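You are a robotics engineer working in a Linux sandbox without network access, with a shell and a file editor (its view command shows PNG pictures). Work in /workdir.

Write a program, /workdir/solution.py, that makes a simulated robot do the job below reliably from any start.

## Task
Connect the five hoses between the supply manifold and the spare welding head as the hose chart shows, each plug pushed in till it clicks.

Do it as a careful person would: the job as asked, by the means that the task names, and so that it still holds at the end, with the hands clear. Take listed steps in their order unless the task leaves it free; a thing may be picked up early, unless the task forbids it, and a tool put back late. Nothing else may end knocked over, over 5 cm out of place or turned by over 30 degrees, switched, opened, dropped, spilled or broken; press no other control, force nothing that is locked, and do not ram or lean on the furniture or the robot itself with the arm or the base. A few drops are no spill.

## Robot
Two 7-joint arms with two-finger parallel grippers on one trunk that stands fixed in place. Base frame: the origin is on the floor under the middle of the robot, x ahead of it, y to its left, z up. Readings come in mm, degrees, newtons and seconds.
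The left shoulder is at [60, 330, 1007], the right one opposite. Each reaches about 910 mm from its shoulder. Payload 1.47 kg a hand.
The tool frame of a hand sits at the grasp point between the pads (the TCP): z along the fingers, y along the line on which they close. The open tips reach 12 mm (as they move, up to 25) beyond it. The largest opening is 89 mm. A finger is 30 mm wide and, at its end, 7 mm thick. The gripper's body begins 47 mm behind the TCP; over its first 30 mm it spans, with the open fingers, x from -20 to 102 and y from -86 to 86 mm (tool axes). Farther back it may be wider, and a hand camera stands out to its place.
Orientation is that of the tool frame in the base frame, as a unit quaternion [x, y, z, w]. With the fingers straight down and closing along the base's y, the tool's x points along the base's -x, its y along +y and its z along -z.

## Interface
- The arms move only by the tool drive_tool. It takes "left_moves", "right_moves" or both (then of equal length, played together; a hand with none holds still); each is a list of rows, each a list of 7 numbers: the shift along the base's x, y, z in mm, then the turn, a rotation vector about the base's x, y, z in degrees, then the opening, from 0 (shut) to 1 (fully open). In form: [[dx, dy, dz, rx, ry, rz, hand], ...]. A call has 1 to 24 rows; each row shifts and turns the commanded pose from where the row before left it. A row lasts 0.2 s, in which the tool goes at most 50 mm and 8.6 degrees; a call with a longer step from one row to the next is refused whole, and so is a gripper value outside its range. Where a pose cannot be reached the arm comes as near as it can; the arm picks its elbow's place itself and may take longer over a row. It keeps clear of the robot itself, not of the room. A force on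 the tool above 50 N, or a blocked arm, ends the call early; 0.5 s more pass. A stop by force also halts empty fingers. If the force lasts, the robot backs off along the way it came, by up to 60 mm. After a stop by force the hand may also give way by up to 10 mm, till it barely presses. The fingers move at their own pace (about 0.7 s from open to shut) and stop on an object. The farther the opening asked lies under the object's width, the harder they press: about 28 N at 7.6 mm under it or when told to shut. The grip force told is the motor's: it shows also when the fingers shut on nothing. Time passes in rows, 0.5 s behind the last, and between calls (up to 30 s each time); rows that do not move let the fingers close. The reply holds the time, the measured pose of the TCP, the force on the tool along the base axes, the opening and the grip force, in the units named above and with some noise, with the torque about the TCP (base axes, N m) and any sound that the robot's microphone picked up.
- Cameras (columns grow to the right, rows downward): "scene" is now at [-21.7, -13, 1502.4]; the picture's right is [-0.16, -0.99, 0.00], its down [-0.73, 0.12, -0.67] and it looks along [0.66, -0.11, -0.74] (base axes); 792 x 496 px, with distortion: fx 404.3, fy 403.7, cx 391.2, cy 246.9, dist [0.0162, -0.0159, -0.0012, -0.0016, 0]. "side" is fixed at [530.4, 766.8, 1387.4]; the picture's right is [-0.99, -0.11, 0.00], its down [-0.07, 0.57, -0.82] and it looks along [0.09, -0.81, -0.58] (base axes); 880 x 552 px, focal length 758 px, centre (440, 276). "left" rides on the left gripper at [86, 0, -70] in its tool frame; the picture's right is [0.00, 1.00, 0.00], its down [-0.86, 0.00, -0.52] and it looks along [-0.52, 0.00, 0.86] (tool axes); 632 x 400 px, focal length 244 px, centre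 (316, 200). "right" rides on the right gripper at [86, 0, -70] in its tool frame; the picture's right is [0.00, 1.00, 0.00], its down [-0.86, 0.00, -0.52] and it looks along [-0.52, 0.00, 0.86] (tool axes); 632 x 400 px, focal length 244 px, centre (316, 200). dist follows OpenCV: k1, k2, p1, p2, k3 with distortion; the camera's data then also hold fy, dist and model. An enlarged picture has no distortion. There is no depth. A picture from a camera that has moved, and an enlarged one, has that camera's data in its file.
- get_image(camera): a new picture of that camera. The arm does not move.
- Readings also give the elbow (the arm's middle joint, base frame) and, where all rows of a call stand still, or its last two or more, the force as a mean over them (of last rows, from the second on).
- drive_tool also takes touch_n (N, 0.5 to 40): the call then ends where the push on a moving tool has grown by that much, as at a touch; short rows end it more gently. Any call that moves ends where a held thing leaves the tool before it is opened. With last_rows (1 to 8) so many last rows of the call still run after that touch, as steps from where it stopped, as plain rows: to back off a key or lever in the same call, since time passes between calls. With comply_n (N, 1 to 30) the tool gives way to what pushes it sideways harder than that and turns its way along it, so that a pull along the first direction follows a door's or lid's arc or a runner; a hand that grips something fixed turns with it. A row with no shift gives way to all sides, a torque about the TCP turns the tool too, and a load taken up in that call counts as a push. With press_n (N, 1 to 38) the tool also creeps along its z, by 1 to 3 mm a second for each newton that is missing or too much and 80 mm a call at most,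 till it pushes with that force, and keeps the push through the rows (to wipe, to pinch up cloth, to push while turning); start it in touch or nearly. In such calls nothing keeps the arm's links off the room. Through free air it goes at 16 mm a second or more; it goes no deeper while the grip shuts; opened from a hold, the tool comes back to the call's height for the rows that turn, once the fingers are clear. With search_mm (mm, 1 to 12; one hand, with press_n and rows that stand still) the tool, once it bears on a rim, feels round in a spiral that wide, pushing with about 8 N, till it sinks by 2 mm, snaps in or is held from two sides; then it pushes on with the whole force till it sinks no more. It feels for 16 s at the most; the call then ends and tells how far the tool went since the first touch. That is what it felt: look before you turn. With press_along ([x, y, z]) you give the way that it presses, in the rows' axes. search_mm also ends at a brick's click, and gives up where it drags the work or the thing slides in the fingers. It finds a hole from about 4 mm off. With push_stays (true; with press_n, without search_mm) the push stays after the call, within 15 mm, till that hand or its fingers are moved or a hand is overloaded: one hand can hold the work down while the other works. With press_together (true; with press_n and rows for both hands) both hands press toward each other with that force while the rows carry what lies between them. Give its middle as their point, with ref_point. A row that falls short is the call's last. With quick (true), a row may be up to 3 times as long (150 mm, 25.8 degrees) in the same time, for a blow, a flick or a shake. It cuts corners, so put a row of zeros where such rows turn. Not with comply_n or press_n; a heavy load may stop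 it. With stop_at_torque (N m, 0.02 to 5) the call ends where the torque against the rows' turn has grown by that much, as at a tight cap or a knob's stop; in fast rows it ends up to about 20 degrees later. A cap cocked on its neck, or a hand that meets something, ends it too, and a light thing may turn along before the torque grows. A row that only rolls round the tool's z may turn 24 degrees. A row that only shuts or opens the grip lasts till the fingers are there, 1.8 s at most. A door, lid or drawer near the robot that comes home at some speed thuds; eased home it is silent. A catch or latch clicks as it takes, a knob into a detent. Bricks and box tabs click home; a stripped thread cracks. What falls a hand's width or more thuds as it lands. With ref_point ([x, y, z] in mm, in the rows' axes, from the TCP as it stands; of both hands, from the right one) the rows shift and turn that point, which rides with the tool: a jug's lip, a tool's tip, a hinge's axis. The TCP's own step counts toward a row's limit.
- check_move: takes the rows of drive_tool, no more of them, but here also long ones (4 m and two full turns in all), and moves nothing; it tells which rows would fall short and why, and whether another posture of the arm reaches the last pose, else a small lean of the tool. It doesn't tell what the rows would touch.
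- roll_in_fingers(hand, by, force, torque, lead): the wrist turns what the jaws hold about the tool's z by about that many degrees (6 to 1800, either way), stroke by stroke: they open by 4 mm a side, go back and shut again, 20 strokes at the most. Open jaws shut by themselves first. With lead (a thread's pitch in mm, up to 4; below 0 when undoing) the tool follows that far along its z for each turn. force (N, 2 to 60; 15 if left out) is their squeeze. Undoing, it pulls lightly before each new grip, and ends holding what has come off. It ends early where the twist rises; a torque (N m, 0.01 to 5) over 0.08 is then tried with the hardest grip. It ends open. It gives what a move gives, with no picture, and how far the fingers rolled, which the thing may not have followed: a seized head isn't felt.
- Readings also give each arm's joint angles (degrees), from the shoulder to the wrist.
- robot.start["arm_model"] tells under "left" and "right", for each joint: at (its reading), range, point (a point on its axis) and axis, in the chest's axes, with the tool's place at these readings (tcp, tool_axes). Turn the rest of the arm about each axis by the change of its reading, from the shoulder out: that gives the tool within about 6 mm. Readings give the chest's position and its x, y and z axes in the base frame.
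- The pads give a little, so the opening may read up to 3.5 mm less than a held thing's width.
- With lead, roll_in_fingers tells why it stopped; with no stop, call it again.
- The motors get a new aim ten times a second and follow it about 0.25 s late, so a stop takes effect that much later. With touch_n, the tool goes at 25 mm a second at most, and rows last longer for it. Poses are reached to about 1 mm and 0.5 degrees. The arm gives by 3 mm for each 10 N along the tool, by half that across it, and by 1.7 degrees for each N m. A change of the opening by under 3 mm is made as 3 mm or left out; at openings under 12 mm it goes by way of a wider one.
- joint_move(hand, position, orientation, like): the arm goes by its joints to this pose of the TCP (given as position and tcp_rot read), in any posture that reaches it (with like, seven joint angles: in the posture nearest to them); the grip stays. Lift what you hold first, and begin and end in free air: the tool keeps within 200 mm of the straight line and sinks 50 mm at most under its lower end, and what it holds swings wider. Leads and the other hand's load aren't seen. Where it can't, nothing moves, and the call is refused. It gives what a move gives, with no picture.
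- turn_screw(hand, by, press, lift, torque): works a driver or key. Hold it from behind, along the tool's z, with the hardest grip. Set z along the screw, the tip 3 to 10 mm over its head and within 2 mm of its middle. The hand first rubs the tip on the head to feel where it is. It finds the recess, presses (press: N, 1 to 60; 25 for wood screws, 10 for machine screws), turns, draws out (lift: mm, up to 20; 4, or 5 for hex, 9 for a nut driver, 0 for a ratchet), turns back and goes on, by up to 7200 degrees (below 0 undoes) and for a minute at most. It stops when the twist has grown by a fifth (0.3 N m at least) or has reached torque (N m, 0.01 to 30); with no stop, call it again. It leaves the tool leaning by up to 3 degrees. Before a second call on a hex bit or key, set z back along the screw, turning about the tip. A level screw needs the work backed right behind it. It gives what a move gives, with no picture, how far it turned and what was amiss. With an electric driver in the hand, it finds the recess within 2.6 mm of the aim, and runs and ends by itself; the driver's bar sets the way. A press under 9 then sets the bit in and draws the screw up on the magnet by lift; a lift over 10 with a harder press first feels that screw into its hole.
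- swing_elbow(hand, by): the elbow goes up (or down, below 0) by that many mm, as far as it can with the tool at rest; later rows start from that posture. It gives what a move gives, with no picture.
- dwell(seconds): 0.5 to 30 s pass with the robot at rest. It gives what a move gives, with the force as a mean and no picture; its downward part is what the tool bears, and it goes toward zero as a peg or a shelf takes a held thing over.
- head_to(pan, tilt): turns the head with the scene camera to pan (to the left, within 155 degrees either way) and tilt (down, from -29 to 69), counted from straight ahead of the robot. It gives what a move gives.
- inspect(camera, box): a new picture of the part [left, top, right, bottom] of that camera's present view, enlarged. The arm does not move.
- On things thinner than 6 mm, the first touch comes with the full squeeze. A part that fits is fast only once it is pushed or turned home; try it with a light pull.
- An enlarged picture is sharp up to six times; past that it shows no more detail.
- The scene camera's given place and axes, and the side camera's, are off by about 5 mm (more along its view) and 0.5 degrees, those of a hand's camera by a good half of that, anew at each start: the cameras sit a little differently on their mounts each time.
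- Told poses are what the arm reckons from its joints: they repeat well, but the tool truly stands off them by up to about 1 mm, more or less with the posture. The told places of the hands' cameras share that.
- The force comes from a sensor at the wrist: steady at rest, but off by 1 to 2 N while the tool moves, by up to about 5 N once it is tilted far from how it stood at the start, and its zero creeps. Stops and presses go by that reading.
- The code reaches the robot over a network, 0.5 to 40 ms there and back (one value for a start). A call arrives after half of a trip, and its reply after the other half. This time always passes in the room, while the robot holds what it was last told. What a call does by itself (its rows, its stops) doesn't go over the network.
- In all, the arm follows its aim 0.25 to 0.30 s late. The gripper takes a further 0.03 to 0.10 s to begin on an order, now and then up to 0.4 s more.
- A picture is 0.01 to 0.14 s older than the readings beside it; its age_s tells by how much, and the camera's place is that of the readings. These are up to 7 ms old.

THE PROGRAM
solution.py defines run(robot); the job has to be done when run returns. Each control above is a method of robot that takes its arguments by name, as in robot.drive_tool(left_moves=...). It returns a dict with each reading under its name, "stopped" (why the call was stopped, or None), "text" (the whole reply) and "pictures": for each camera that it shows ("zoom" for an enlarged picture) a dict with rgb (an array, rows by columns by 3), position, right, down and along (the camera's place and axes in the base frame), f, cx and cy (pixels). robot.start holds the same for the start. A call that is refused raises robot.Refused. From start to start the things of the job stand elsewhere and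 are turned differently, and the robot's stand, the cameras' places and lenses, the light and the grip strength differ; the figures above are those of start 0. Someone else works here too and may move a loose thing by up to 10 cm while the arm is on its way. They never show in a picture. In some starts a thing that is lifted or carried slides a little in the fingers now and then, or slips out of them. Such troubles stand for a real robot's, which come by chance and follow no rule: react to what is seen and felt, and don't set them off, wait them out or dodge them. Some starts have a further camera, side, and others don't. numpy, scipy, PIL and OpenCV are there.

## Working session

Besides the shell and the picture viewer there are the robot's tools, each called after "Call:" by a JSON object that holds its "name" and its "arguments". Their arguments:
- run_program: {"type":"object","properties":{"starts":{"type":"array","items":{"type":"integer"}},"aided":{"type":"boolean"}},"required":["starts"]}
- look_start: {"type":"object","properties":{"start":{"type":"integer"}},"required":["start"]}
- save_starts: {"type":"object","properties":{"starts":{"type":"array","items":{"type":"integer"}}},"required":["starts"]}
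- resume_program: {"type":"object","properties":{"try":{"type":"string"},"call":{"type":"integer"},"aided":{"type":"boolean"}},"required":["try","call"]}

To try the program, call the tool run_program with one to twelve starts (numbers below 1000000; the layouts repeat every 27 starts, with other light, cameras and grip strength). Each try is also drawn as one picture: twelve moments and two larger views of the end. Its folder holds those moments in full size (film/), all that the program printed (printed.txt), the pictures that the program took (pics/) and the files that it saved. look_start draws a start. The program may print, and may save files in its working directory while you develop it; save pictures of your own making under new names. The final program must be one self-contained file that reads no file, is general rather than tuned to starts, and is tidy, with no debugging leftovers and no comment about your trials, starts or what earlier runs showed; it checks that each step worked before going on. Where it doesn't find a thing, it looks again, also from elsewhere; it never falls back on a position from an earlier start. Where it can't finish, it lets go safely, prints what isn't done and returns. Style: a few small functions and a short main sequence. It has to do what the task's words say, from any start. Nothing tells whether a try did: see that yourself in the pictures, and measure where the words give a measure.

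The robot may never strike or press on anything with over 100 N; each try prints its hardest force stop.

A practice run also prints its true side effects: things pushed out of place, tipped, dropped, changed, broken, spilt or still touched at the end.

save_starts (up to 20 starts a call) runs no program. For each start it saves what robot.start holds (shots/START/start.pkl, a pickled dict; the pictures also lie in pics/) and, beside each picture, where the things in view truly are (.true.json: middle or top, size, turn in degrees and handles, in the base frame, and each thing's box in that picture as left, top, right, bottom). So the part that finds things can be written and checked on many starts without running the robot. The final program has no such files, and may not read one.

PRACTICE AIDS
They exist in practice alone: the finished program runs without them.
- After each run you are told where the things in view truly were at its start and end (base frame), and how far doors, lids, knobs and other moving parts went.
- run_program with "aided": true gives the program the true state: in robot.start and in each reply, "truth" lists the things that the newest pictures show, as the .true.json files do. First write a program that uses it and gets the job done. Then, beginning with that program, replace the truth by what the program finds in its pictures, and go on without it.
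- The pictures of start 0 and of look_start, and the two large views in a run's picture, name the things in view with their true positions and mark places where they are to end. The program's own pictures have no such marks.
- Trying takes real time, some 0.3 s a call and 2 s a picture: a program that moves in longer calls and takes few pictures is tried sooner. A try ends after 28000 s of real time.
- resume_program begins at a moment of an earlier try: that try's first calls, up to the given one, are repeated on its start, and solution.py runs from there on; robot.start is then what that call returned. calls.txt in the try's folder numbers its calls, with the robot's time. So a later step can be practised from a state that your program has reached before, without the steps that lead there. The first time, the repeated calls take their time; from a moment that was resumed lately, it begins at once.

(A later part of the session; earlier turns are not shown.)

```bash
cd /workdir && cat parts/50_cell.py parts/90_dev.py; cat build.sh
```

```text
# ---------------------------------------------------------------- the table and where to grip

class Bench:
    """The two blocks, which ports are filled, and the search for places to grip."""

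    def __init__(self, blocks):
        self.blocks = blocks
        self.outline = np.concatenate([grid(*part).reshape(-1, 3) for part in HAND_OUTLINE])
        self.gaps = {}  # by (colour, side) for the plugs in their ports: how far they stand out
        self.tried = []  # spots that have not led to a connection

    def port(self, colour, side):
        block = self.blocks[side]
        return block.mouths[PORT_LABELS[side].index(CHART[colour][side])], block.axis

    def open_sides(self, colour):
        return [side for side in SIDE if (colour, side) not in self.gaps]

    def solid(self, points, margin):
        """Whether any of the points lies in a block or in a connected plug."""
        boxes = [(block.mouths[2], block.axis, box) for side, block in self.blocks.items() for box in SOLIDS[side]]
        boxes += [(*self.port(*end), ((-40, -7, -7), (8, 7, 7))) for end in self.gaps]
        for origin, axis, (low, high) in boxes:
            local = (points - origin) @ np.array([axis, [-axis[1], axis[0], 0], Z]).T
            if ((local > np.subtract(low, margin)) & (local < np.add(high, margin))).all(-1).any():
                return True
        return False

    def hidden(self, picture, point):
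        return self.solid(point + np.arange(0, 200, 3)[:, None] * unit(picture.origin - point), 2)

    def pose_cost(self, hand, tips, rotation):
        """What it costs the arm and the wrist to put the fingertips there; infinite if the hand has no room."""
        position = tcp(tips, rotation)
        if self.solid(tips + rotation.apply(self.outline), 5):
            return np.inf
        return reach_cost(hand, position, rotation) + max(0, wrist_azimuth(hand, position, rotation)[1] - 140) / 20

    def rate(self, picture, colour, hand, tips, rotation, width):
        """The spot for gripping something of that width, dearer where other things lie under the fingers."""
        across = np.outer([1, -1], np.linspace(width / 2 + 6, GRIP_OPEN / 2 + 9, 4)).ravel()
        pads = around(np.r_[tips[:2], TABLE_Z + 3], unit(rotation.apply(X) * [1, 1, 0]), grid(np.arange(-18, 19, 3), across))
        clutter = np.maximum(picture.read("hose", pads), picture.read("metal", pads)).mean()
        repeats = sum(3 if np.linalg.norm(spot.tips - tips) < 30 else 0.7 for spot in self.tried if spot.colour == colour)
        cost = 30 * clutter + 8 * (1 - picture.read("table", pads).mean()) + repeats + self.pose_cost(hand, tips, rotation)
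        return Spot(cost, colour, hand, tips, rotation)

    def sleeve_spots(self, picture, colour, plugs):
        """Grips on loose plugs. A hose keeps its bend, so it lies best if the plugs do not swap sides."""
        for plug, hand, tilt in product(plugs, self.open_sides(colour), TILTS):
            spot = self.rate(picture, colour, hand, *sleeve_grip(plug, tilt), SLEEVE_WIDTH)
            swapped = any(SIDE[hand] * np.cross(plug.axis, mate.centre - plug.centre)[2] > 5 for mate in plugs)
            cost = spot.cost + abs(tilt - TILTS[0]) / 10 + 10 * max(0, 1 - plug.score) + SWAP_COST * swapped
            yield spot._replace(cost=cost, plug=plug)

    def hose_spots(self, picture, colour, plugs, pieces):
        """Grips on the hose with the camera towards its nearer end, best a little behind a plug."""
        for (point, way), hand, sign in product(pieces, SIDE, (1, -1)):
            to_plug = min((plug.centre - point for plug in plugs), key=np.linalg.norm, default=200 * sign * way)
            if sign * way @ to_plug < 0:
                continue
            for lean in (0, 8, 15):
                rotation = turn(Y, -lean) * tool(bearing(sign * way))
                tips = np.r_[point[:2], TABLE_Z + abs(rotation.as_matrix()[2, :2]) @ [FINGER_WIDTH / 2, GRIP_OPEN / 2 + 7]]
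                if self.pose_cost(hand, tips, rotation) < np.inf:
                    spot = self.rate(picture, colour, hand, tips, rotation, HOSE_WIDTH)
                    extra = HOSE_GRIP_COST + abs(np.linalg.norm(to_plug) - 70) / 40 + (lean / 10) ** 2
                    yield spot._replace(cost=spot.cost + extra)
                    break

    def seated_spot(self, colour, side):
        """The grip on a connected plug, to begin its hose anew."""
        mouth, axis = self.port(colour, side)
        plug = Plug(mouth - SLEEVE_LENGTH / 2 * axis, axis, 1)
        return Spot(REDO_COST, colour, side, *sleeve_grip(plug, TILTS[0]), plug)

    def spots(self, pictures, colour, area):
        plugs = [[plug for plug in find_plugs([picture], colour, area + 7 * Z, heading(np.arange(0, 360, 7.5)))
                  if not self.hidden(picture, plug.centre)] for picture in pictures]
        found = [spot for picture, own in zip(pictures, plugs) for spot in self.sleeve_spots(picture, colour, own)]
        if len(self.open_sides(colour)) == 2 and min([spot.cost for spot in found], default=np.inf) > HOSE_GRIP_COST:
            for picture in pictures:
                pieces = [piece for piece in find_hose(picture, colour, area + 3 * Z) if not self.hidden(picture, piece[0])]
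                found += self.hose_spots(picture, colour, sum(plugs, []), pieces)
        return [spot for spot in found if spot.cost < np.inf]

    def best_spot(self, pictures):
        """Where to grip next: a hose that is half done comes first, then one that lies on top, then a deep one."""
        area = level_patch(np.array([660, 0, TABLE_Z]), 220, 560)
        buried = buried_hoses(pictures, [colour for colour in CHART if self.open_sides(colour)], area + 5 * Z)

        def urgency(spot):
            failures = sum(earlier.colour == spot.colour for earlier in self.tried)
            return failures // 4, len(self.open_sides(spot.colour)), spot.colour in buried, RANK[spot.colour], -spot.tips[0]

        choices = []
        for colour in filter(self.open_sides, CHART):
            spots = self.spots(pictures, colour, area) + [self.seated_spot(*end) for end in self.gaps if end[0] == colour]
            choices += sorted(spots, key=lambda spot: spot.cost)[:1]
        return min(choices, default=None, key=urgency)


# ======== dev logging ========
import time as _time, builtins as _b
np.set_printoptions(precision=2, suppress=True, linewidth=200)
_LIMIT = 1150
_T0 = _time.time(); _N = [0]; _CLK = [0]; _P = [0]; _F = open('log.txt', 'w'); _TR = [[]]
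def print(*a):
    _b.print(*a, file=_F, flush=True)
    if str(a[0]).startswith(('END', 'all five')): _b.print(*a)
def _fmt(v):
    if isinstance(v, Plug): return 'Plug(%s yaw%.1f pitch%.1f %.2f)' % (v.centre.round(1), bearing(v.axis), np.degrees(np.arcsin(v.axis[2])), v.score)
    if isinstance(v, Spot): return 'Spot(%.1f %s %s->%s %s az%.0f tilt%.0f %s)' % (v.cost, v.colour, v.hand, 'plug' if v.plug else 'HOSE', v.tips[:2].round(), bearing(v.rotation.apply(X)), np.degrees(np.arccos(min(1, -v.rotation.apply(Z)[2]))), _fmt(v.plug))
    if isinstance(v, Block): return 'Block(%s yaw %.2f)' % (v.mouths[2], bearing(v.axis))
    if isinstance(v, Rotation): return 'az%.0f' % bearing(v.apply(X))
    if isinstance(v, (list, tuple)): return '[' + ', '.join(map(_fmt, v)) + ']'
    return str(v)
def _log(*a): print('  #%d t%.0f' % (_N[0], _CLK[0]), *a)
def _wrap(owner, name):
    f = getattr(owner, name) if owner else globals()[name]
    def g(*a, **k):
        r = f(*a, **k); extra = ''
        if name == 'fit_sleeve' and _TR[0]:
            t = min(_TR[0], key=lambda t: np.linalg.norm(np.array(t['centre']) - r.centre))
            extra = 'ERR %s tilt %s' % ((r.centre + 6 * r.axis - t['centre']).round(1), t.get('tilt'))
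        _log(name, '->', _fmt(r), extra); return r
    setattr(owner, name, g) if owner else globals().__setitem__(name, g)
for _n in 'camera_error fit_ports confirm_spot fit_sleeve recheck_plug push_home seat_gap buried_hoses'.split(): _wrap(None, _n)
_wrap(Bench, 'best_spot')
class _Robot:
    def __init__(s, r): s.r = r; s.start = r.start
    def __getattr__(s, n):
        if n == 'Refused': return s.r.Refused
        def f(**k):
            try: r = getattr(s.r, n)(**k)
            except s.r.Refused as e:
                _log('REFUSED', n, e); raise
            if _CLK[0] > _LIMIT: raise TimeoutError
            _N[0] += 1; _CLK[0] = r.get('clock', _CLK[0])
            extra = [l[:110].replace('the force on the tool changed by as much as was asked','TOUCH') for l in r['text'].split('\n') if l and not l.startswith(('left_', 'right_', 'chest', 'head pan', 'clock', 'left joints', 'right joints'))]
            if any('heard' in e and 'snap' not in e for e in extra): _log('SOUND', extra)
            if n == 'drive_tool':
              for h in [h for h in SIDE if h + '_moves' in k]:
                rows = np.array(k[h + '_moves'])
                print('      .%d t%.0f %s n%d d%s %s-> %s F%s gap%.1f q%s %s' % (_N[0], _CLK[0], h[0], len(rows), rows[:, :3].sum(0).round(1), 'T%s ' % k['touch_n'] if 'touch_n' in k else 'P%s ' % k['press_n'] if 'press_n' in k else '',
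                      r[h + '_position'], r[h + '_contact_force'], r[h + '_finger_gap'], np.round(r[h + '_joint angles']).astype(int).tolist(), extra or ''))
            elif n == 'joint_move':
                print('      .%d t%.0f joint_move %s q%s %s' % (_N[0], _CLK[0], k['hand'], np.round(r[k['hand'] + '_joint angles']).astype(int).tolist(), extra or ''))
            else:
                _TR[0] = [t for t in r.get('truth', []) if t['name'].endswith('plug')]
                T = [(t['name'][0], t['centre'], t.get('tilt')) for t in _TR[0] if abs(t['centre'][2] - 747) > 3 and not (t['centre'][0] == 718 and t['centre'][2] == 798)]
                print('      .%d %s %s' % (_N[0], n, k.get('camera')), 'p%d' % _P[0] if n in ('inspect', 'get_image') else '', T or '')
                _P[0] += n in ('inspect', 'get_image')
            return r
        return f
_run = run
def run(robot):
    with suppress(TimeoutError): _run(_Robot(robot))
    print('END calls', _N[0], 'clock', _CLK[0], 'real', round(_time.time() - _T0))
#!/bin/bash
cd /workdir
if [ "$1" = final ]; then cat parts/[0-8]*.py > solution.py; else cat parts/[0-9]*.py > solution.py; fi
python3 -m py_compile solution.py && wc -l solution.py
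```

```bash
cd /workdir && cat parts/60_steps.py
```

```text
# ---------------------------------------------------------------- steps

class Head:
    """The head camera's enlarged views of the two halves of the table."""

    def __init__(self, robot):
        self.robot = robot
        robot.head_to(pan=0, tilt=50)
        view = Picture(robot.get_image(camera="scene")["pictures"]["scene"])
        self.boxes = {hand: view.box(level_patch(np.array([660, 260 * side, TABLE_Z]), 220, 320, 20))
                      for hand, side in SIDE.items()}
        self.errors = dict.fromkeys(SIDE, 0)

    def look(self):
        return [Picture(self.robot.inspect(camera="scene", box=self.boxes[hand])["pictures"]["zoom"], self.errors[hand])
                for hand in SIDE]


def look_down(arm, camera, points=None):
    """Put the hand camera at a place, looking straight down past the open fingers, and take a picture."""
    rotation, arm.opening = tool(0, 30), FULL_OPEN
    arm.move(camera - rotation.apply(CAMERA_MOUNT), rotation, slack=np.inf)
    return arm.look(points)


def measure_block(arm, scene):
    """Calibrate the hand camera on the fingers and find the ports on this hand's side."""
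    rough = find_row(scene, arm.side)
    for x, y in ((600, 200), (640, 280), (560, 120)):
        picture = look_down(arm, np.array([x, y * arm.side, PORT_Z + 230]))
        arm.camera_error = camera_error(picture, arm.position, arm.rotation, arm.gap)
        rough = find_row([picture], arm.side) if rough is None else rough
        if rough is None:
            continue
        pictures = [look_down(arm, rough + [-105, aside, 175], level_patch(rough, 40, 125, 5)) for aside in (-50, 50)]
        block, rough = fit_ports(pictures, rough), None
        if block is not None:
            return block
    raise Setback(f"the ports on the {arm.name} are not seen")


def survey(arms, head):
    """Find both blocks, and correct the head camera by them."""
    scene, blocks = head.look(), {}
    for hand, arm in arms.items():
        blocks[hand] = measure_block(arm, scene)
        arm.park()
    for hand, block in blocks.items():
        seen = fit_ports(scene, block.mouths[2])
        head.errors[hand] = 0 if seen is None else block.mouths[2] - seen.mouths[2]
    return Bench(blocks)


def choose_spot(bench, arms, head):
    """The next place to grip, as the head sees it or else as the hands do; None if there is none."""
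    spot = bench.best_spot(head.look())
    if spot is None and any(map(bench.open_sides, CHART)):
        pictures = []
        for arm in arms.values():
            pictures += [look_down(arm, np.array([600, y * arm.side, TABLE_Z + 300])) for y in (400, 100)]
            arm.park()
        spot = bench.best_spot(pictures)
    return spot


def confirm_spot(bench, arm, spot):
    """Look at a spot from straight above; returns the best grip that this hand has near it."""
    centre = np.r_[spot.tips[:2], TABLE_Z]
    picture = look_down(arm, centre + 250 * Z)
    near = [seen for seen in bench.spots([picture], spot.colour, level_patch(centre, 150, 200))
            if seen.hand == spot.hand and seen.cost < spot.cost + 6]
    if not near:
        raise Setback(f"no place to grip the {spot.colour} hose where it was seen")
    return min(near, key=lambda seen: seen.cost + np.linalg.norm(seen.tips - spot.tips) / 50)


def measure_plug(arm, colour, poses, space, axes):
    """The plug in a grid of space and along one of the axes, from two poses of the hand; None if it is not there."""
    arm.opening, pictures = FULL_OPEN, []
    low, high = space.min((0, 1, 2)), space.max((0, 1, 2))
    for pose in poses:
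        arm.move(*pose, slack=np.inf)
        pictures.append(arm.look(grid(*zip(low - [20, 20, 0], high + [20, 20, 0]))))
    plugs = find_plugs(pictures, colour, space, axes, least=0.58)
    if not plugs:
        return None
    likeliest = max(plugs, key=lambda plug: plug.score - np.linalg.norm(plug.centre - (low + high) / 2) / (2 * np.ptp(space[..., 0])))
    plug = fit_sleeve(pictures, colour, likeliest)
    return plug if plug.score >= 0.5 else None


def lower_fingers(arm, tips, rotation):
    """Bring the half open fingers down to a place, or onto the table if they meet it there."""
    position = tcp(tips, rotation)
    arm.opening = GRIP_OPEN
    arm.move(np.r_[position[:2], TABLE_Z + 130], rotation)
    arm.move(position + 45 * Z, rotation, step=20, touch_n=7)
    way = position + 4 * Z - arm.position
    arm.shift(np.r_[np.tile(way / 12, (12, 1)), np.tile(-0.7 * Z, (12, 1))], touch_n=4)
    if arm.position[2] > position[2] + 4.5:
        raise Setback(f"something lies under the {arm.name} hand")


def take_lying_plug(arm, spot):
    rough = spot.plug
    across = np.cross(Z, rough.axis)
    across *= np.sign(across @ (SHOULDER[arm.name] - rough.centre))
    poses = [(tcp(spot.tips, spot.rotation) + 115 * Z - 30 * rough.axis + aside * across, spot.rotation) for aside in (100, 0)]
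    space = rough.centre + grid(np.arange(-30, 31, 2), np.arange(-30, 31, 2), np.arange(-3, 37, 3))
    axes = directions(grid(np.arange(-15, 46, 15), bearing(rough.axis) + np.arange(-15, 16, 7.5)))
    plug = measure_plug(arm, spot.colour, poses, space, axes)
    if plug is None:
        raise Setback(f"the {spot.colour} plug is not where it was seen")
    lying = plug._replace(centre=np.r_[plug.centre[:2], max(plug.centre[2] - 3, TABLE_Z + SLEEVE_WIDTH / 2)])
    lower_fingers(arm, *sleeve_grip(lying, np.degrees(np.arcsin(spot.rotation.apply(X)[2]))))
    arm.hold(plug, spot.colour)


def take_lying_hose(arm, spot):
    lower_fingers(arm, spot.tips, spot.rotation)
    arm.move(arm.position - 9 * abs(spot.rotation.apply(Y)[2]) * Z)  # the lower finger of a leaning hand rises as it shuts
    arm.grip(0)
    if not 3.5 < arm.gap < 8:
        raise Setback(f"the fingers closed to {arm.gap} mm instead of on the {spot.colour} hose")


def reach_port(arm, tips, rotation):
    """Put the half open fingers round a plug that sticks in its port."""
    arm.opening = GRIP_OPEN
    arm.move(tcp(tips, rotation) + 70 * Z, rotation, step=25)
    arm.move(tcp(tips, rotation), step=8, touch_n=7)


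def unplug(arm, spot):
    reach_port(arm, spot.tips, spot.rotation)
    arm.hold(spot.plug, spot.colour)
    arm.move(arm.position - 35 * spot.plug.axis, step=3)


def lift(arm):
    """Raise what the hand holds clear of the blocks and the other hoses."""
    x, y, z = arm.position
    arm.carry(np.array([min(x, 680), y, z + 25]))
    arm.carry(np.array([np.clip(x, 580, HOIST_X), y, 870]))


def draw_out(arm):
    """Pull the hose on along the table as it rises, so that it slides out from under others without lifting them."""
    y = np.clip(arm.side * (arm.position[1] + 220 * arm.rotation.apply(X)[1]), -180, 400)
    arm.carry(np.array([HOIST_X, arm.side * y, 1100]), tool(-45 * arm.side, 40))


def find_hanging_plug(arm, colour, centre):
    """Look down on the plug that hangs near a place, first widely and then closely; None if it is not seen."""
    axes = directions(grid(np.arange(18, 91, 18), np.arange(0, 360, 30)))
    views = [([-146, 175 * arm.side, 253], tool(100 * arm.side, -11)), ([0, 235 * arm.side, 120], tool(100 * arm.side, -55))]
    for reach, step, distance in ((92, 4, 1.25), (24, 2, 1)):
        poses = [(centre + np.multiply(offset, distance) - view.apply(CAMERA_MOUNT), view) for offset, view in views]
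        space = centre + grid(*[np.arange(-reach, reach + 1, 2)] * 2, np.arange(-reach, reach + 1, step))
        plug = measure_plug(arm, colour, poses, space, axes)
        if plug is None:
            return None
        centre = plug.centre
    return plug


def take_hanging_plug(holder, taker, colour):
    """Hoist the hose till its far end hangs free, and grip that from the side with the other hand."""
    for look in range(3):
        lowering = look * (10 if holder.plug else 120)  # of a hose that is held by its middle, less hangs down
        holder.carry(np.array([HOIST_X, 40 * holder.side, HOIST_Z - lowering]), tool((20 * look - 45) * holder.side, 75))
        plug = find_hanging_plug(taker, colour, np.r_[holder.position[:2], HANGING_Z])
        if plug is not None:
            tips, rotation = hanging_grip(plug, heading(-80 * taker.side))
            taker.opening = 45
            taker.move(tcp(tips, rotation) - 80 * rotation.apply(Z), rotation)
            taker.move(tcp(tips, rotation), rotation, step=10, touch_n=7)
            taker.hold(plug, colour)
            return
        taker.park()
    raise Setback(f"the hanging {colour} plug is not seen")


def take_both_plugs(holder, taker, colour):
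    """Get a plug into each hand; a hand that has only the hose lays it down and takes the plug in its turn."""
    take_hanging_plug(holder, taker, colour)
    if holder.plug is None:
        carry({arm: (np.array([HOIST_X, 120 * arm.side, 880]), tool(70 * arm.side)) for arm in (holder, taker)})
        holder.retire()
        take_hanging_plug(taker, holder, colour)


def carry_to_ports(bench, arms, colour):
    """Lower the hose over the others, with the plugs ending just before their ports."""
    for back, rise in ((100, 170), (25, 40), (20, 0)):
        ports = {arm: bench.port(colour, arm.name) for arm in arms}
        carry({arm: port_pose(mouth - back * axis + rise * Z, axis, arm.plug) for arm, (mouth, axis) in ports.items()})


def recheck_plug(arm, colour):
    """Where the plug sits in the fingers now, in the tool's axes. One view tells little of its distance."""
    if arm.gap < 11:
        raise Setback(f"the {colour} plug slipped from the {arm.name} hand")
    was = to_base(arm.plug, arm.position, arm.rotation)
    picture = arm.look(level_patch(was.centre, 32, 32))
    seen = fit_sleeve([picture], colour, was, gripped=True)
    sight = unit(seen.centre - picture.origin)
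    deeper = (seen.centre - was.centre) @ sight
    seen = seen._replace(centre=seen.centre + (np.clip(deeper, -2.5, 2.5) - deeper) * sight)
    return to_tool(seen, arm.position, arm.rotation) if seen.score >= 0.4 else arm.plug


def enter_port(arm, colour, mouth, axis):
    """Feel the tip of the held plug into its port."""
    for _ in range(3):
        arm.plug = recheck_plug(arm, colour)
        position, rotation = port_pose(mouth, axis, arm.plug)
        arm.move(position - 6 * axis, rotation, step=5)
        arm.move(position - 2 * axis, rotation, step=2)
        arm.shift(np.tile(axis, (14, 1)), touch_n=9)
        if (arm.position - position) @ axis < 3.5:
            arm.shift(np.zeros((2, 3)), press_n=12, search_mm=5, press_along=axis.tolist())
        offset = arm.position - position
        if offset @ axis > 3.5 and np.linalg.norm(np.cross(offset, axis)) < 7:
            return
        arm.move(arm.position - 20 * axis, step=5)
    raise Setback(f"the {colour} plug does not find its port")


def push_home(arm, axis):
    """Push the plug on and tell whether it clicked. The push leans upwards since the wrist bends down under it."""
    replies = [arm.shift(np.zeros((rows, 3)), press_n=force, press_along=unit(axis + 0.3 * Z).tolist())
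               for rows, force in ((10, 30), (5, 1))]
    return "snap" in replies[0]["text"]


def seat_plugs(bench, arm, colours):
    """Look at these ports from above, note which are filled, and push in the plugs that stand out."""
    block = bench.blocks[arm.name]
    for last_look in (False, False, True):
        picture = look_down(arm, block.mouths[2] - 30 * block.axis + 200 * Z, level_patch(block.mouths[2] - 20 * X, 35, 115, 5))
        for colour in colours:
            bench.gaps[colour, arm.name] = seat_gap(picture, colour, *bench.port(colour, arm.name))
        bench.gaps = {end: gap for end, gap in bench.gaps.items() if gap is not None}
        loose = [colour for colour in colours if bench.gaps.get((colour, arm.name), 0) > SEATED_GAP]
        if last_look or not loose:
            break
        for colour in loose:
            mouth, axis = bench.port(colour, arm.name)
            behind_sleeve = mouth - (bench.gaps[colour, arm.name] + SLEEVE_LENGTH + 17) * axis
            reach_port(arm, behind_sleeve - 9 * Z, tool(bearing(axis), TILTS[0]))
            arm.grip(0)
            if arm.gap > 3:
                push_home(arm, axis)
            arm.withdraw()
    arm.park()


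def lay_down(arms):
    """Lower what these hands hold onto the table, drawing it out lengthwise so that it cannot spring off."""
    for arm in arms:
        if arm.position[0] > 640:
            arm.carry(np.r_[640, arm.position[1:]])
    if len(arms) == 1 and arms[0].position[2] > 1150:
        arm = arms[0]
        arm.carry(np.array([620, -100 * arm.side, min(arm.position[2], 1380)]))
        arm.carry(np.array([620, 170 * arm.side, 1130]), tool(20 * arm.side, 30))
    for height in (880, TABLE_Z + 45):
        carry({arm: (np.array([620, 380 / len(arms) * arm.side, height]), tool(80 * arm.side)) for arm in arms})


def let_go(arms):
    """Take the empty hands away, then lay down what the others hold."""
    laden = [arm for arm in arms if arm.opening == 0 and arm.gap > 3 and arm.position[2] > TABLE_Z + 45]
    for arm in arms:
        if arm not in laden:
            arm.retire()
    if laden:
        with suppress(Setback):
            lay_down(laden)
    for arm in laden:
        arm.retire()


def connect_hose(bench, arms, spot):
    """Take a hose up at a spot and put its loose plugs into their ports."""
    holder, colour = arms[spot.hand], spot.colour
    bench.tried.append(spot)
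    if (colour, spot.hand) in bench.gaps:
        unplug(holder, spot)
        del bench.gaps[colour, spot.hand]
    else:
        spot = bench.tried[-1] = confirm_spot(bench, holder, spot)
        (take_lying_plug if spot.plug else take_lying_hose)(holder, spot)
    lift(holder)
    working = [arms[side] for side in bench.open_sides(colour)]
    for taker in set(working) - {holder}:
        draw_out(holder)
        take_both_plugs(holder, taker, colour)
    carry_to_ports(bench, working, colour)
    for arm in working:
        mouth, axis = bench.port(colour, arm.name)
        enter_port(arm, colour, mouth, axis)
        bench.gaps[colour, arm.name] = 0 if push_home(arm, axis) else np.inf
        arm.retire()
    bench.tried = [earlier for earlier in bench.tried if earlier.colour != colour]
    for arm in working:
        if bench.gaps[colour, arm.name] > SEATED_GAP:
            seat_plugs(bench, arm, [colour])


def unfinished(bench):
    """The hose ends that are not known to be home in their ports."""
    gaps = bench.gaps if bench else {}
    return [(colour, side) for colour, side in product(CHART, SIDE) if gaps.get((colour, side), np.inf) > SEATED_GAP]


def run(robot):
    arms, head, bench = {hand: Arm(robot, hand) for hand in SIDE}, Head(robot), None
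    let_go(arms.values())
    final_checks = 0
    for _ in range(MAX_TRIES):
        try:
            bench = bench or survey(arms, head)
            spot = choose_spot(bench, arms, head)
            if spot is not None:
                connect_hose(bench, arms, spot)
                continue
            for arm in arms.values():
                seat_plugs(bench, arm, CHART)
            final_checks += 1
            if not unfinished(bench) or final_checks == 3:
                break
        except (Setback, robot.Refused) as setback:
            print("setback:", setback)
            let_go(arms.values())
    for colour, side in unfinished(bench):
        print(f"not done: {colour} hose to {CHART[colour][side]}")
    if not unfinished(bench):
        print("all five hoses are connected")
```

```bash
cd /workdir && ls; ls runs 2>/dev/null | tail -20; cat tmp/ov2.py; cat tmp/sh.sh; cat tmp/seq.py; cat tmp/ed.py
```

```text
__pycache__
build.sh
exp.py
explib.py
geo.py
old
parts
pics
runs
shots
solution.py
start0
tmp
tools_m.py
025_start26
026_start0
027_start0
027_start10
027_start13
027_start5
028_start0
028_start1
028_start10
028_start13
028_start17
028_start19
028_start2
028_start21
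028_start4
028_start5
028_start7
028_start8
029_start5
030_start5
import sys,re,glob
for run in sorted(glob.glob('runs/%s_start*'%sys.argv[1]),key=lambda r:int(r.split('start')[1])):
    if len(sys.argv)>2 and run.split('start')[1] not in sys.argv[2:]: continue
    o=run.split('_')[1]+':'
    for l in open(run+'/log.txt'):
        m=re.search(r'#(\d+) t(\d+) best_spot -> Spot\((\S+) (\w+) (\w)\w+->(\w+)',l)
        if m: o+='\n  #%s t%s %s %s %s'%(m[1],m[2],m[4],m[5],m[6] if m[6]!='plug' else '')+(' REDO' if m[3]=='12.0' else '')
        elif 'best_spot -> None' in l: o+='\n  check'
        elif 'push_home' in l: o+=' +' if 'True' in l else ' -'
        elif 'seat_gap' in l:
            v=l.split()[-1]
            if v=='None' or float(v)>1.2: o+=' g'+v[:3]
        elif l.startswith('setback'): o+=' !'+re.sub(r'the |\(stopped in row|the force on.*','',l[9:].strip())[:55]
        elif 'SOUND' in l: o+=' ['+re.sub(r'.*heard','',l.strip())[:14]+']'
        elif 'REFUSED' in l: o+=' REFUSED'
        elif ' P12 ' in l: o+=' S'
        elif l.startswith(('not done','all five')): o+=' '+l.strip()
    print(o if len(sys.argv)>2 else o.replace('\n  ',' | '))
#!/bin/bash
# tmp/sh.sh RUN from to : calls of a log, short
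awk -v a=$2 -v b=$3 '{ if (match($0,/^ +[.#][0-9]+/)) { n=substr($0,RSTART,RLENGTH); gsub(/[ .#]/,"",n); n+=0 } if (n>=a && n<=b) print }' runs/$1/log.txt | sed -e 's/^ *//; s/the commanded pose.*//; s/stopped in row/st/; s/\.0\b//g; s/, /,/g; s/  */ /g' | if [ -z "$4" ]; then sed -e 's/ q\[[^]]*\]//'; else cat; fi | cut -c1-${W:-190}
import sys,re;sys.path.insert(0,'/workdir/tmp')
from off import *
run=sys.argv[1]; lo=int(sys.argv[2]) if len(sys.argv)>2 else 0; hi=int(sys.argv[3]) if len(sys.argv)>3 else 99
cols=int(sys.argv[4]) if len(sys.argv)>4 else 3
fs=pics(run); L=open(f'runs/{run}/log.txt').read().split('\n')
B=[np.array(re.search(r'\[(.*?)\]',l).group(1).split(),float) for l in L if 'fit_ports -> Block' in l]
sh=[B[0]-B[1],B[2]-B[3]] if len(B)>=4 else [0,0]
k=1900/cols/1040
P=grid(np.arange(830,400,-1/k),np.arange(520,-520,-1/k),[745])[:,:,0];h=P.shape[1]//2
def raw(f,d):
    c=load(f);ax=np.array([c['right'],c['down'],c['along']]);o=np.array(c['position'])+d
    return c,ax,o
def rect(f,d,Q):
    c,ax,o=raw(f,d);l=(Q-o)@ax.T;uv=(np.array([c['cx'],c['cy']])-.5+c['f']*l[...,:2]/l[...,2:]).astype(np.float32)
    return cv2.remap(cv2.GaussianBlur(np.asarray(c['rgb'])[...,::-1].copy(),(0,0),.6),uv[...,0],uv[...,1],cv2.INTER_LINEAR)
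ims=[];last=[]
for l in L:
    m=re.search(r'inspect scene p(\d+)',l)
    if m: last=last[-1:]+[int(m.group(1))]
    if 'best_spot' in l: ims.append([last,l,''])
    elif ims and ('confirm_spot' in l): ims[-1][1]=l
    elif ims and (l.startswith('setback') or 'SOUND' in l): ims[-1][2]+=re.sub(r"setback: |.*heard: |the |'.*",'',l)[:34]+';'
out=[]
for i,(p,l,e) in enumerate(ims):
    if not lo<=i<hi: continue
    im=np.hstack([rect(fs[p[0]],sh[0],P[:,:h]),rect(fs[p[1]],sh[1],P[:,h:])])
    im=np.clip(im*1.25,0,255).astype(np.uint8)
    m=re.search(r'#(\d+).*Spot\((\S+ \S+ \S+) \[ *(\S+) +(\S+) *\]',l)
    if m:
        cv2.circle(im,(int((520-float(m.group(4)))*k),int((830-float(m.group(3)))*k)),9,(255,0,255),1)
        cv2.putText(im,f'{i} #{m.group(1)} {m.group(2)} {e}',(3,im.shape[0]-5),0,.42,(255,255,255),1,cv2.LINE_AA)
    out.append(im)
out+=[out[0]*0]*(-len(out)%cols)
cv2.imwrite('tmp/a.png',np.vstack([np.hstack(out[i:i+cols]) for i in range(0,len(out),cols)]))
def sub(f,a,b):
    s=open(f).read(); assert a in s,(f,a); open(f,'w').write(s.replace(a,b))
B='parts/10_base.py';P='parts/20_ports.py';G='parts/30_plugs.py';A='parts/40_arm.py';C='parts/50_cell.py';S='parts/60_steps.py';D='parts/90_dev.py'
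```

```bash
cd /workdir && python3 tmp/ov2.py 028
```

```text
start0: | #26 t34 blue l HOSE S + - gNon | #106 t276 blue r  S + | #134 t343 red r  [: thud']] S + + | #188 t490 green r HOSE !right hand did not arrive  15 (right hand): force on to | #208 t550 green r  S + + | #265 t710 yellow r HOSE S + S + | #320 t862 white r  + S + | check all five hoses are connected
start1: | #26 t32 blue l  !left hand did not arrive  24 (left hand): force on tool | #54 t126 blue l  + + | #106 t268 red r  - S + g6.9 - g7.6 - g7.1 | #190 t472 yellow r  !hanging yellow plug is not seen | #239 t627 yellow r HOSE [: thud']] S S - S + g4.9 - g5.1 - g6.0 | #337 t909 green l HOSE S + + | #407 t1122 white r 
start2: | #26 t34 yellow r  [: thud, thud']] S + + | #79 t196 red l  S + + | #132 t343 blue l HOSE + + | #215 t593 green l  !fingers closed to 9.7 mm instead of on green plug | #232 t620 green l  !fingers closed to 9.7 mm instead of on green plug | #249 t647 green l HOSE !something lies under left hand | #265 t675 green l  !fingers closed to 9.7 mm instead of on green plug | #282 t701 green l HOSE + + | check | #362 t942 white r  !white plug is not where it was seen | check | #386 t983 white r  !white plug is not where it was seen | check | #410 t1026 white r  !white plug is not where it was seen | check | #434 t1069 white l  !no place to grip white hose where it was seen | check | #451 t1093 white r  !white plug is not where it was seen | check | #475 t1136 white r  !white plug is not where it was seen
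start4: | #26 t35 blue l HOSE [: thud']] !fingers closed to 8.0 mm instead of on blue plug | #89 t244 red r HOSE [: thud, thud']] [: thud']] S + + | #160 t469 blue r  S - + g5.4 - g6.8 - g6.4 | #236 t659 green l  S + + | #290 t816 white r  S - + g3.0 + | check | check g7.2 g1.4 g1.2 gNon g1.2 - g7.4 gNon - g6.6 gNon gNon | check | check g6.2 gNon - g6.2 gNon - g6.1 g1.4 g1.4 gNon g1.4 gNon | check | check g5.8 gNon -
start5: | #26 t33 red r  S + + | #79 t191 blue l  S - S + g5.3 - g5.5 - g5.5 | #155 t381 yellow r  !right hand did not arrive  3 (right hand): held thing l | #174 t416 yellow r  + S - g4.2 - g4.4 - g4.5 | #248 t614 green l  S - S - g5.5 - g6.6 - g6.4 g4.8 - g5.8 - g5.6 | #346 t852 white r  S + S + | check g5.5 g6.3 - - g5.7 g5.5 - - g5.9 g5.3 g5.6 g4.8 - - g5.6 g4.4 - - g5.4 g4.7 | check g5.5 g5.2
start7: | #26 t36 yellow r HOSE + S + | #113 t286 red r  + + | #166 t427 green l  + S + | #226 t581 blue l  !fingers closed to 12.2 mm instead of on blue plug | #264 t690 blue l HOSE !something lies under left hand | #281 t720 blue l HOSE !left hand did not arrive  9 (left hand): force on tool  | #298 t757 blue l HOSE + + | #373 t982 white r  S + + | check all five hoses are connected
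start8: | #26 t35 yellow l  S + + | #79 t187 blue l  + + | #131 t334 red l HOSE + + | #184 t480 green l  S - + g5.8 - g5.4 - g5.6 | #258 t668 white r  + + | check g5.4 - g5.0 - g5.2 | check g5.0 - g5.2 - g5.1 | check g5.2 - g5.0 - g5.0 not done: green hose to NOZZLE
start10: | #26 t34 blue l  S + + | #79 t183 red r  [: thud']] S + + | #150 t408 yellow l  S + + | #204 t561 green l  !green plug is not where it was seen | #216 t580 green l  !fingers closed to 4.0 mm instead of on green plug | #255 t704 green r  S + S + | #312 t863 white r  S + S + | check g1.4 g2.4 g3.0 g2.6 - - - g2.0 g2.6 g1.6 g3.0 g2.6 - - - - -
start13: | #26 t32 red r  S + + | #79 t180 blue l  + S - g4.8 - g4.6 - g4.7 | #154 t367 yellow r  S S + + | #231 t608 green l HOSE !left hand did not arrive  10 (left hand): force on tool | #254 t669 green l  S + S + | #309 t817 white r  S + + | check g1.4 g1.2 g5.3 - g5.0 - g4.3 | check g1.6 g1.2 - g1.2 g1.2 g1.2 g4.8 - g4.8 - g4.7 | check g4.3 - g4.9 - g4.8 not done: blue hose to WATER OUT
start17: | #26 t35 red r  + + | #78 t179 yellow r  + S + | #131 t323 green l  !hanging green plug is not seen | #181 t479 blue l HOSE + + | #251 t700 green l HOSE !something lies under left hand | #263 t724 green l HOSE !something lies under left hand | #275 t748 green l HOSE !something lies under left hand | #287 t773 white r  + - g2.4 + | #355 t947 green l HOSE !something lies under left hand | #367 t971 green r HOSE !hanging green plug is not seen | #412 t1119 green r HOSE
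start19: | #26 t34 blue l  !left hand did not arrive  24 (left hand): force on tool | #54 t130 yellow r  !hanging yellow plug is not seen | #100 t282 yellow r  + + | #166 t456 red r HOSE !right hand did not arrive  10 (right hand): force on to | #184 t507 red r  !hanging red plug is not seen | #231 t649 blue l  + + | #284 t794 red r HOSE !hanging red plug is not seen | #332 t940 red r HOSE !hanging red plug is not seen
start21: | #26 t35 blue l  !left hand did not arrive  3 (left hand): force on tool  | #55 t135 red r  + + | #108 t277 blue l  + + | #162 t425 yellow l  !left hand did not arrive  19 (left hand): force on tool | #183 t482 yellow l  S + + | #236 t627 green l HOSE + + | #319 t876 white r  + + | check all five hoses are connected
```

```bash
cd /workdir && cat tmp/expbase.py tmp/exp4.py; cat runs/030_start5/log.txt | cut -c1-250 | tail -40; python3 tmp/push.py 028 | head -60
```

```text
def _state(robot, arm, tag, r=None, colour='blue'):
    t = robot.get_image(camera=arm.name)
    T = [(x['centre'], x.get('tilt'), x.get('turn')) for x in t['truth'] if x['name'] == colour + ' hose plug' and abs(x['centre'][1] - arm.position[1]) < 30]
    r = r or robot.start
    _b.print(tag, r[arm.name + '_position'], r[arm.name + '_contact_force'], r[arm.name + '_ft_torque'], r[arm.name + '_finger_gap'], 'SNAP' if 'snap' in r['text'] else '', T)
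def _arm(robot, name):
    a = Arm.__new__(Arm); a.robot, a.name, a.side, a.opening, a.azimuth, a.camera_error = robot, name, SIDE[name], 0, 0, np.zeros(3); a.note(robot.start); return a
def run(robot):
    arm = _arm(robot, 'left'); _state(robot, arm, 'start')
    robot.inspect(camera='left', box=[256, 180, 376, 300])
    tip = [28, 0, -20]
    for name, ax in (('pitch', 4), ('yaw', 5)):
        for d in (1, -1, -1, 1):
            rows = np.zeros((6, 6)); rows[:4, ax] = d
            r = drive({arm: rows}, press_n=28, press_along=unit(X + 0.2 * Z).tolist(), ref_point=tip)
            _state(robot, arm, f'{name}{d}', r)
            if 'snap' in r['text']: return
    r = drive({arm: np.zeros((10, 6))}, press_n=38, press_along=X.tolist()); _state(robot, arm, 'P38', r)
    r = drive({arm: np.zeros((5, 6))}, press_n=1, press_along=X.tolist()); _state(robot, arm, 'P1', r)
    for i in range(3):
        r = arm.shift(np.tile(-0.7 * X, (3, 1))); _state(robot, arm, 'back', r)
    r = drive({arm: np.zeros((15, 6))}, press_n=30, press_along=unit(X + 0.3 * Z).tolist()); _state(robot, arm, 'P30', r)
0 #97 NO   E 22.1,-2.8,-7.7 t 94 H 9.,2.4,20. p 40.1 T9(11.5,-0.2,-0.2) P30(20.0,0.3,2.8)F-33,-9,5 P1(19.5,0.1,2.3)
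1 #153 NO   E -0.7,0.3,-1.3 t 84 H 6.1,0.1,18.8 p 12.5 T9(5.0,-0.1,-0.3) P30(6.9,-0.3,0.6)F-31,0,3 P1(6.6,-0.3,-0.5)
1 #301 NO   E -1.6,-0.1,-3.2 t 93 H 3.,-0.2,16.5 p 12.4 T9(-1.4,-0.1,-0.7) P12(6.6,1.1,-7.2) P30(9.9,0.8,-6.3)F-33,7,6 P1(9.6,1.1,-6.6)
4 #199 NO   E -0.6,-1.3,-0.8 t 91 H 8.5,0.5,22. p 29.8 T9(1.4,0.0,0.6) P12(7.6,0.2,0.8) P30(11.2,-0.1,1.3)F-32,1,6 P1(10.9,0.0,0.8)
4 #331 NO   E -3.6,-0.8,-5.4 t 89 H 1.8,0.3,18.4 p 11.9 T9(0.5,-0.6,-0.7) P12(9.8,-1.1,3.7) P30(15.2,-1.0,3.0)F-29,5,3 P1(14.4,-1.0,2.4)
5 #118 NO   E -1.6,0.2,-3.4 t 91 H 4.,0.3,24.2 p 12.3 T9(-0.5,-0.5,-0.3) P12(7.4,0.3,-4.5) P30(11.5,0.4,-4.3)F-32,0,5 P1(11.0,0.4,-4.8)
5 #222 NO   E -5.4,-0.7,-0.9 t 95 H 1.9,0.6,21.7 p 12.9 T9(3.0,-0.5,-0.6) P12(6.9,1.6,4.0) P30(9.2,2.0,4.3)F-32,-3,0 P1(8.1,1.5,3.5)
5 #287 NO   E -1.9,-0.2,-3.8 t 95 H 4.1,0.2,25.3 p 12.5 T9(-1.2,-0.3,-0.7) P12(6.6,1.1,-4.1) P30(10.6,1.1,-3.6)F-30,1,4 P1(10.2,0.9,-3.7)
5 #298 NO   E -0.8,-0.6,-1.1 t 89 H 7.2,0.2,21.2 p 11.9 T9(1.6,0.1,0.3) P12(9.3,0.9,1.7) P30(11.4,1.1,2.0)F-33,-2,5 P1(10.5,0.8,1.3)
8 #223 NO   E -1.2,-0.3,-2.2 t 91 H 5.5,0.2,24. p 13.4 T9(0.0,-1.1,-0.8) P12(5.5,1.5,-2.8) P30(11.6,1.7,-2.6)F-32,0,4 P1(10.8,1.6,-3.4)
13 #128 NO   E 0.6,-0.2,-0.8 t 88 H 4.9,0.2,19.2 p 12.5 T9(3.7,0.1,1.2) P12(10.3,-0.2,2.5) P30(13.2,0.6,2.3)F-32,-8,5 P1(11.8,-0.1,1.7)
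17 #337 NO   E -2.1,-0.8,-4.9 t 89 H -0.9,0.5,21.8 p 10.8 T9(9.1,-0.1,-0.9) P30(13.0,0.3,-0.2)F-33,1,4 P1(12.4,0.2,-0.9)
```

```bash
cd /workdir && cat runs/030_start5/printed.txt | cut -c1-250; cat runs/029_start5/printed.txt | cut -c1-250; python3 tmp/push.py 028 0.25 | head -50
```

```text
start [698.9, 268.7, 816.2] [-2.3, -0.2, -1.4] [-0.05, 0.26, -0.03] 13.9  [([713.0, 268.0, 797.0], 95, None)]
pitch1 [706.2, 269.0, 818.4] [-31.2, 0.3, 4.5] [-0.04, 0.44, 0.0] 13.9 SNAP [([718.0, 268.0, 798.0], 90, None)]
Traceback (most recent call last):
  File "solution.py", line 1017, in run
    arm = _arm(robot, 'left'); _state(robot, arm, 'start')
                               ~~~~~~^^^^^^^^^^^^^^^^^^^^^
  File "solution.py", line 1013, in _state
    _b.print(tag, r[arm.name + '_position'], r[arm.name + '_contact_force'], r[arm.name + '_ft_torque'], r[arm.name + '_finger_gap'], 'SNAP' if 'snap' in r['text'] else '', T)
                  ~^^^^^^^^^^^^^^^^^^^^^^^^
KeyError: 'left_position'
0 #97 NO   E 22.1,-2.8,-7.7 t 94 H 9.,2.4,20. p 40.1 T9(11.5,-0.2,-0.2) P30(20.0,0.3,2.8)F-33,-9,5 P1(19.5,0.1,2.3)
0 #314 OK   E -2.8,-0.5,-2.8 t 90 H 4.6,0.,24.9 p 11.4 T9(-1.1,0.6,-0.5) P12(8.5,1.2,-1.5) P30(19.6,1.3,-2.1)F-29,-4,2 P1(18.8,1.0,-2.6)
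0 #358 OK   E -4.3,0.,-1.6 t 90 H 2.7,0.1,20.8 p 12.1 T9(4.7,-0.3,0.5) P30(11.9,-0.1,0.5)F-33,4,5 P1(11.1,0.0,-0.4)
1 #101 OK   E -1.1,-0.3,-1.6 t 90 H 6.7,0.2,22.6 p 12.0 T9(9.8,-1.1,-1.6) P30(19.6,-0.6,-1.8)F-31,-8,2 P1(18.3,-1.1,-2.8)
1 #153 NO   E -0.7,0.3,-1.3 t 84 H 6.1,0.1,18.8 p 12.5 T9(5.0,-0.1,-0.3) P30(6.9,-0.3,0.6)F-31,0,3 P1(6.6,-0.3,-0.5)
1 #301 NO   E -1.6,-0.1,-3.2 t 93 H 3.,-0.2,16.5 p 12.4 T9(-1.4,-0.1,-0.7) P12(6.6,1.1,-7.2) P30(9.9,0.8,-6.3)F-33,7,6 P1(9.6,1.1,-6.6)
1 #393 OK   E -1.,0.3,-2. t 90 H 6.2,0.1,23.1 p 12.1 T9(-1.4,0.0,-0.4) P12(8.3,-0.1,-1.1) P30(16.1,0.0,-2.3)F-31,2,2 P1(15.2,-0.1,-3.3)
2 #118 OK   E -1.3,-0.8,-3. t 91 H 3.3,0.3,24.8 p 12.5 T9(-0.2,-0.8,-0.4) P12(8.9,-0.9,-0.8) P30(17.9,-1.1,-0.7)F-33,3,2 P1(17.1,-1.1,-1.5)
4 #199 NO   E -0.6,-1.3,-0.8 t 91 H 8.5,0.5,22. p 29.8 T9(1.4,0.0,0.6) P12(7.6,0.2,0.8) P30(11.2,-0.1,1.3)F-32,1,6 P1(10.9,0.0,0.8)
4 #331 NO   E -3.6,-0.8,-5.4 t 89 H 1.8,0.3,18.4 p 11.9 T9(0.5,-0.6,-0.7) P12(9.8,-1.1,3.7) P30(15.2,-1.0,3.0)F-29,5,3 P1(14.4,-1.0,2.4)
5 #74 OK   E -0.3,-0.9,-1. t 93 H 6.7,0.5,18.5 p 0.9 T9(8.3,-0.2,-1.0) P30(16.7,0.2,-0.4)F-30,-5,3 P1(15.9,-0.2,-1.2)
5 #118 NO   E -1.6,0.2,-3.4 t 91 H 4.,0.3,24.2 p 12.3 T9(-0.5,-0.5,-0.3) P12(7.4,0.3,-4.5) P30(11.5,0.4,-4.3)F-32,0,5 P1(11.0,0.4,-4.8)
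5 #222 NO   E -5.4,-0.7,-0.9 t 95 H 1.9,0.6,21.7 p 12.9 T9(3.0,-0.5,-0.6) P12(6.9,1.6,4.0) P30(9.2,2.0,4.3)F-32,-3,0 P1(8.1,1.5,3.5)
5 #287 NO   E -1.9,-0.2,-3.8 t 95 H 4.1,0.2,25.3 p 12.5 T9(-1.2,-0.3,-0.7) P12(6.6,1.1,-4.1) P30(10.6,1.1,-3.6)F-30,1,4 P1(10.2,0.9,-3.7)
5 #298 NO   E -0.8,-0.6,-1.1 t 89 H 7.2,0.2,21.2 p 11.9 T9(1.6,0.1,0.3) P12(9.3,0.9,1.7) P30(11.4,1.1,2.0)F-33,-2,5 P1(10.5,0.8,1.3)
7 #160 OK   E -0.,-0.6,-1.5 t 91 H 5.,0.5,23.2 p 11.8 T9(6.5,1.1,-0.2) P30(18.5,1.2,0.1)F-32,-2,1 P1(17.3,0.8,-0.5)
7 #368 OK   E 0.,-0.2,-1.3 t 90 H 8.1,0.1,23.5 p 11.9 T9(7.5,0.6,0.6) P30(16.6,1.0,1.1)F-32,-3,3 P1(16.0,0.7,0.0)
8 #117 OK   E -0.7,-0.1,-0.9 t 90 H 5.7,0.3,24.3 p 11.8 T9(8.0,1.4,-1.8) P30(19.7,1.2,-1.5)F-30,4,-1 P1(19.1,1.4,-2.2)
8 #223 NO   E -1.2,-0.3,-2.2 t 91 H 5.5,0.2,24. p 13.4 T9(0.0,-1.1,-0.8) P12(5.5,1.5,-2.8) P30(11.6,1.7,-2.6)F-32,0,4 P1(10.8,1.6,-3.4)
8 #232 OK   E 0.2,-1.3,-1.6 t 90 H 5.5,0.1,21.6 p 11.9 T9(8.4,-0.6,-1.1) P30(14.9,-0.3,-0.8)F-32,-5,3 P1(14.3,-0.7,-1.6)
8 #306 OK   E 0.,-1.3,-1.2 t 92 H 4.5,0.6,23.5 p 12.8 T9(7.2,-0.2,-0.3) P30(17.1,-0.7,0.4)F-34,-3,4 P1(16.2,-0.7,-0.4)
10 #74 OK   E 0.2,0.1,-0.2 t 90 H 6.,-0.1,22.3 p 12.4 T9(8.3,1.4,-0.9) P30(15.5,1.5,-0.9)F-32,-5,3 P1(14.8,1.0,-1.7)
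10 #136 OK   E -0.5,1.5,-2.8 t 92 H 4.9,-0.1,21.4 p 12.0 T9(-1.0,-0.1,0.2) P12(7.2,-0.4,1.8) P30(13.9,-0.2,1.7)F-32,3,5 P1(13.1,-0.1,1.2)
10 #305 OK   E -0.4,-1.1,-2.3 t 92 H 4.,-0.2,17.2 p 34.0 T9(0.8,-0.1,-0.3) P12(9.8,2.2,-2.7) P30(15.7,2.0,-2.3)F-32,-1,5 P1(15.1,1.9,-3.1)
13 #65 OK   E -0.8,0.1,0.1 t 88 H 6.8,-0.3,21.2 p 12.0 T9(-0.4,-0.4,-0.9) P12(7.7,-1.2,3.6) P30(15.3,-1.3,2.8)F-23,2,2 P1(15.0,-0.9,2.2)
13 #128 NO   E 0.6,-0.2,-0.8 t 88 H 4.9,0.2,19.2 p 12.5 T9(3.7,0.1,1.2) P12(10.3,-0.2,2.5) P30(13.2,0.6,2.3)F-32,-8,5 P1(11.8,-0.1,1.7)
13 #359 OK   E -2.,0.,-0.8 t 92 H 3.4,-0.,22.8 p 12.5 T9(4.5,0.5,0.7) P30(17.3,0.9,1.5)F-29,0,1 P1(16.4,1.0,1.1)
17 #73 OK   E -1.2,-0.6,-3.2 t 91 H 2.7,0.3,19.4 p 0.9 T9(8.9,0.2,-2.0) P30(16.1,0.5,-1.5)F-29,-6,0 P1(15.2,0.2,-1.9)
17 #237 OK   E -0.5,0.5,-0.4 t 89 H 7.5,0.3,21.6 p 11.9 T9(6.6,-0.8,0.1) P30(15.6,-1.1,0.1)F-31,0,2 P1(15.3,-1.0,-0.7)
17 #337 NO   E -2.1,-0.8,-4.9 t 89 H -0.9,0.5,21.8 p 10.8 T9(9.1,-0.1,-0.9) P30(13.0,0.3,-0.2)F-33,1,4 P1(12.4,0.2,-0.9)
19 #152 OK   E -0.3,0.2,-1.6 t 89 H 8.5,0.1,23.8 p 18.0 T9(8.1,0.3,-0.9) P30(22.0,0.0,-0.1)F-28,5,1 P1(21.7,0.1,-0.7)
19 #161 OK   E -0.4,0.7,-3.1 t 90 H 5.,-0.1,25.3 p 11.6 T9(8.8,0.2,-0.5) P30(16.2,0.3,-0.7)F-31,-3,1 P1(15.3,0.3,-1.6)
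19 #278 OK   E -0.8,0.1,-3.1 t 90 H 5.7,-0.5,22. p 12.1 T9(8.2,0.2,-0.1) P30(14.6,0.0,0.5)F-30,-4,0 P1(14.2,0.1,-0.4)
21 #156 OK   E -0.8,-0.2,-2.3 t 91 H 6.3,-0.2,22.8 p 12.1 T9(8.5,-1.0,-0.3) P30(16.7,-0.5,0.5)F-32,-6,2 P1(15.8,-0.8,-0.6)
21 #231 OK   E -1.,0.5,-2.8 t 93 H 6.5,0.2,23. p 12.2 T9(8.5,-1.1,-0.2) P30(16.1,-0.8,0.7)F-33,-6,5 P1(14.7,-1.1,-0.3)
21 #367 OK   E -2.1,0.8,-5. t 95 H 2.,-0.5,24. p 14.5 T9(6.9,0.5,-2.4) P30(15.7,0.9,-0.9)F-33,0,5 P1(14.7,0.9,-1.6)
```

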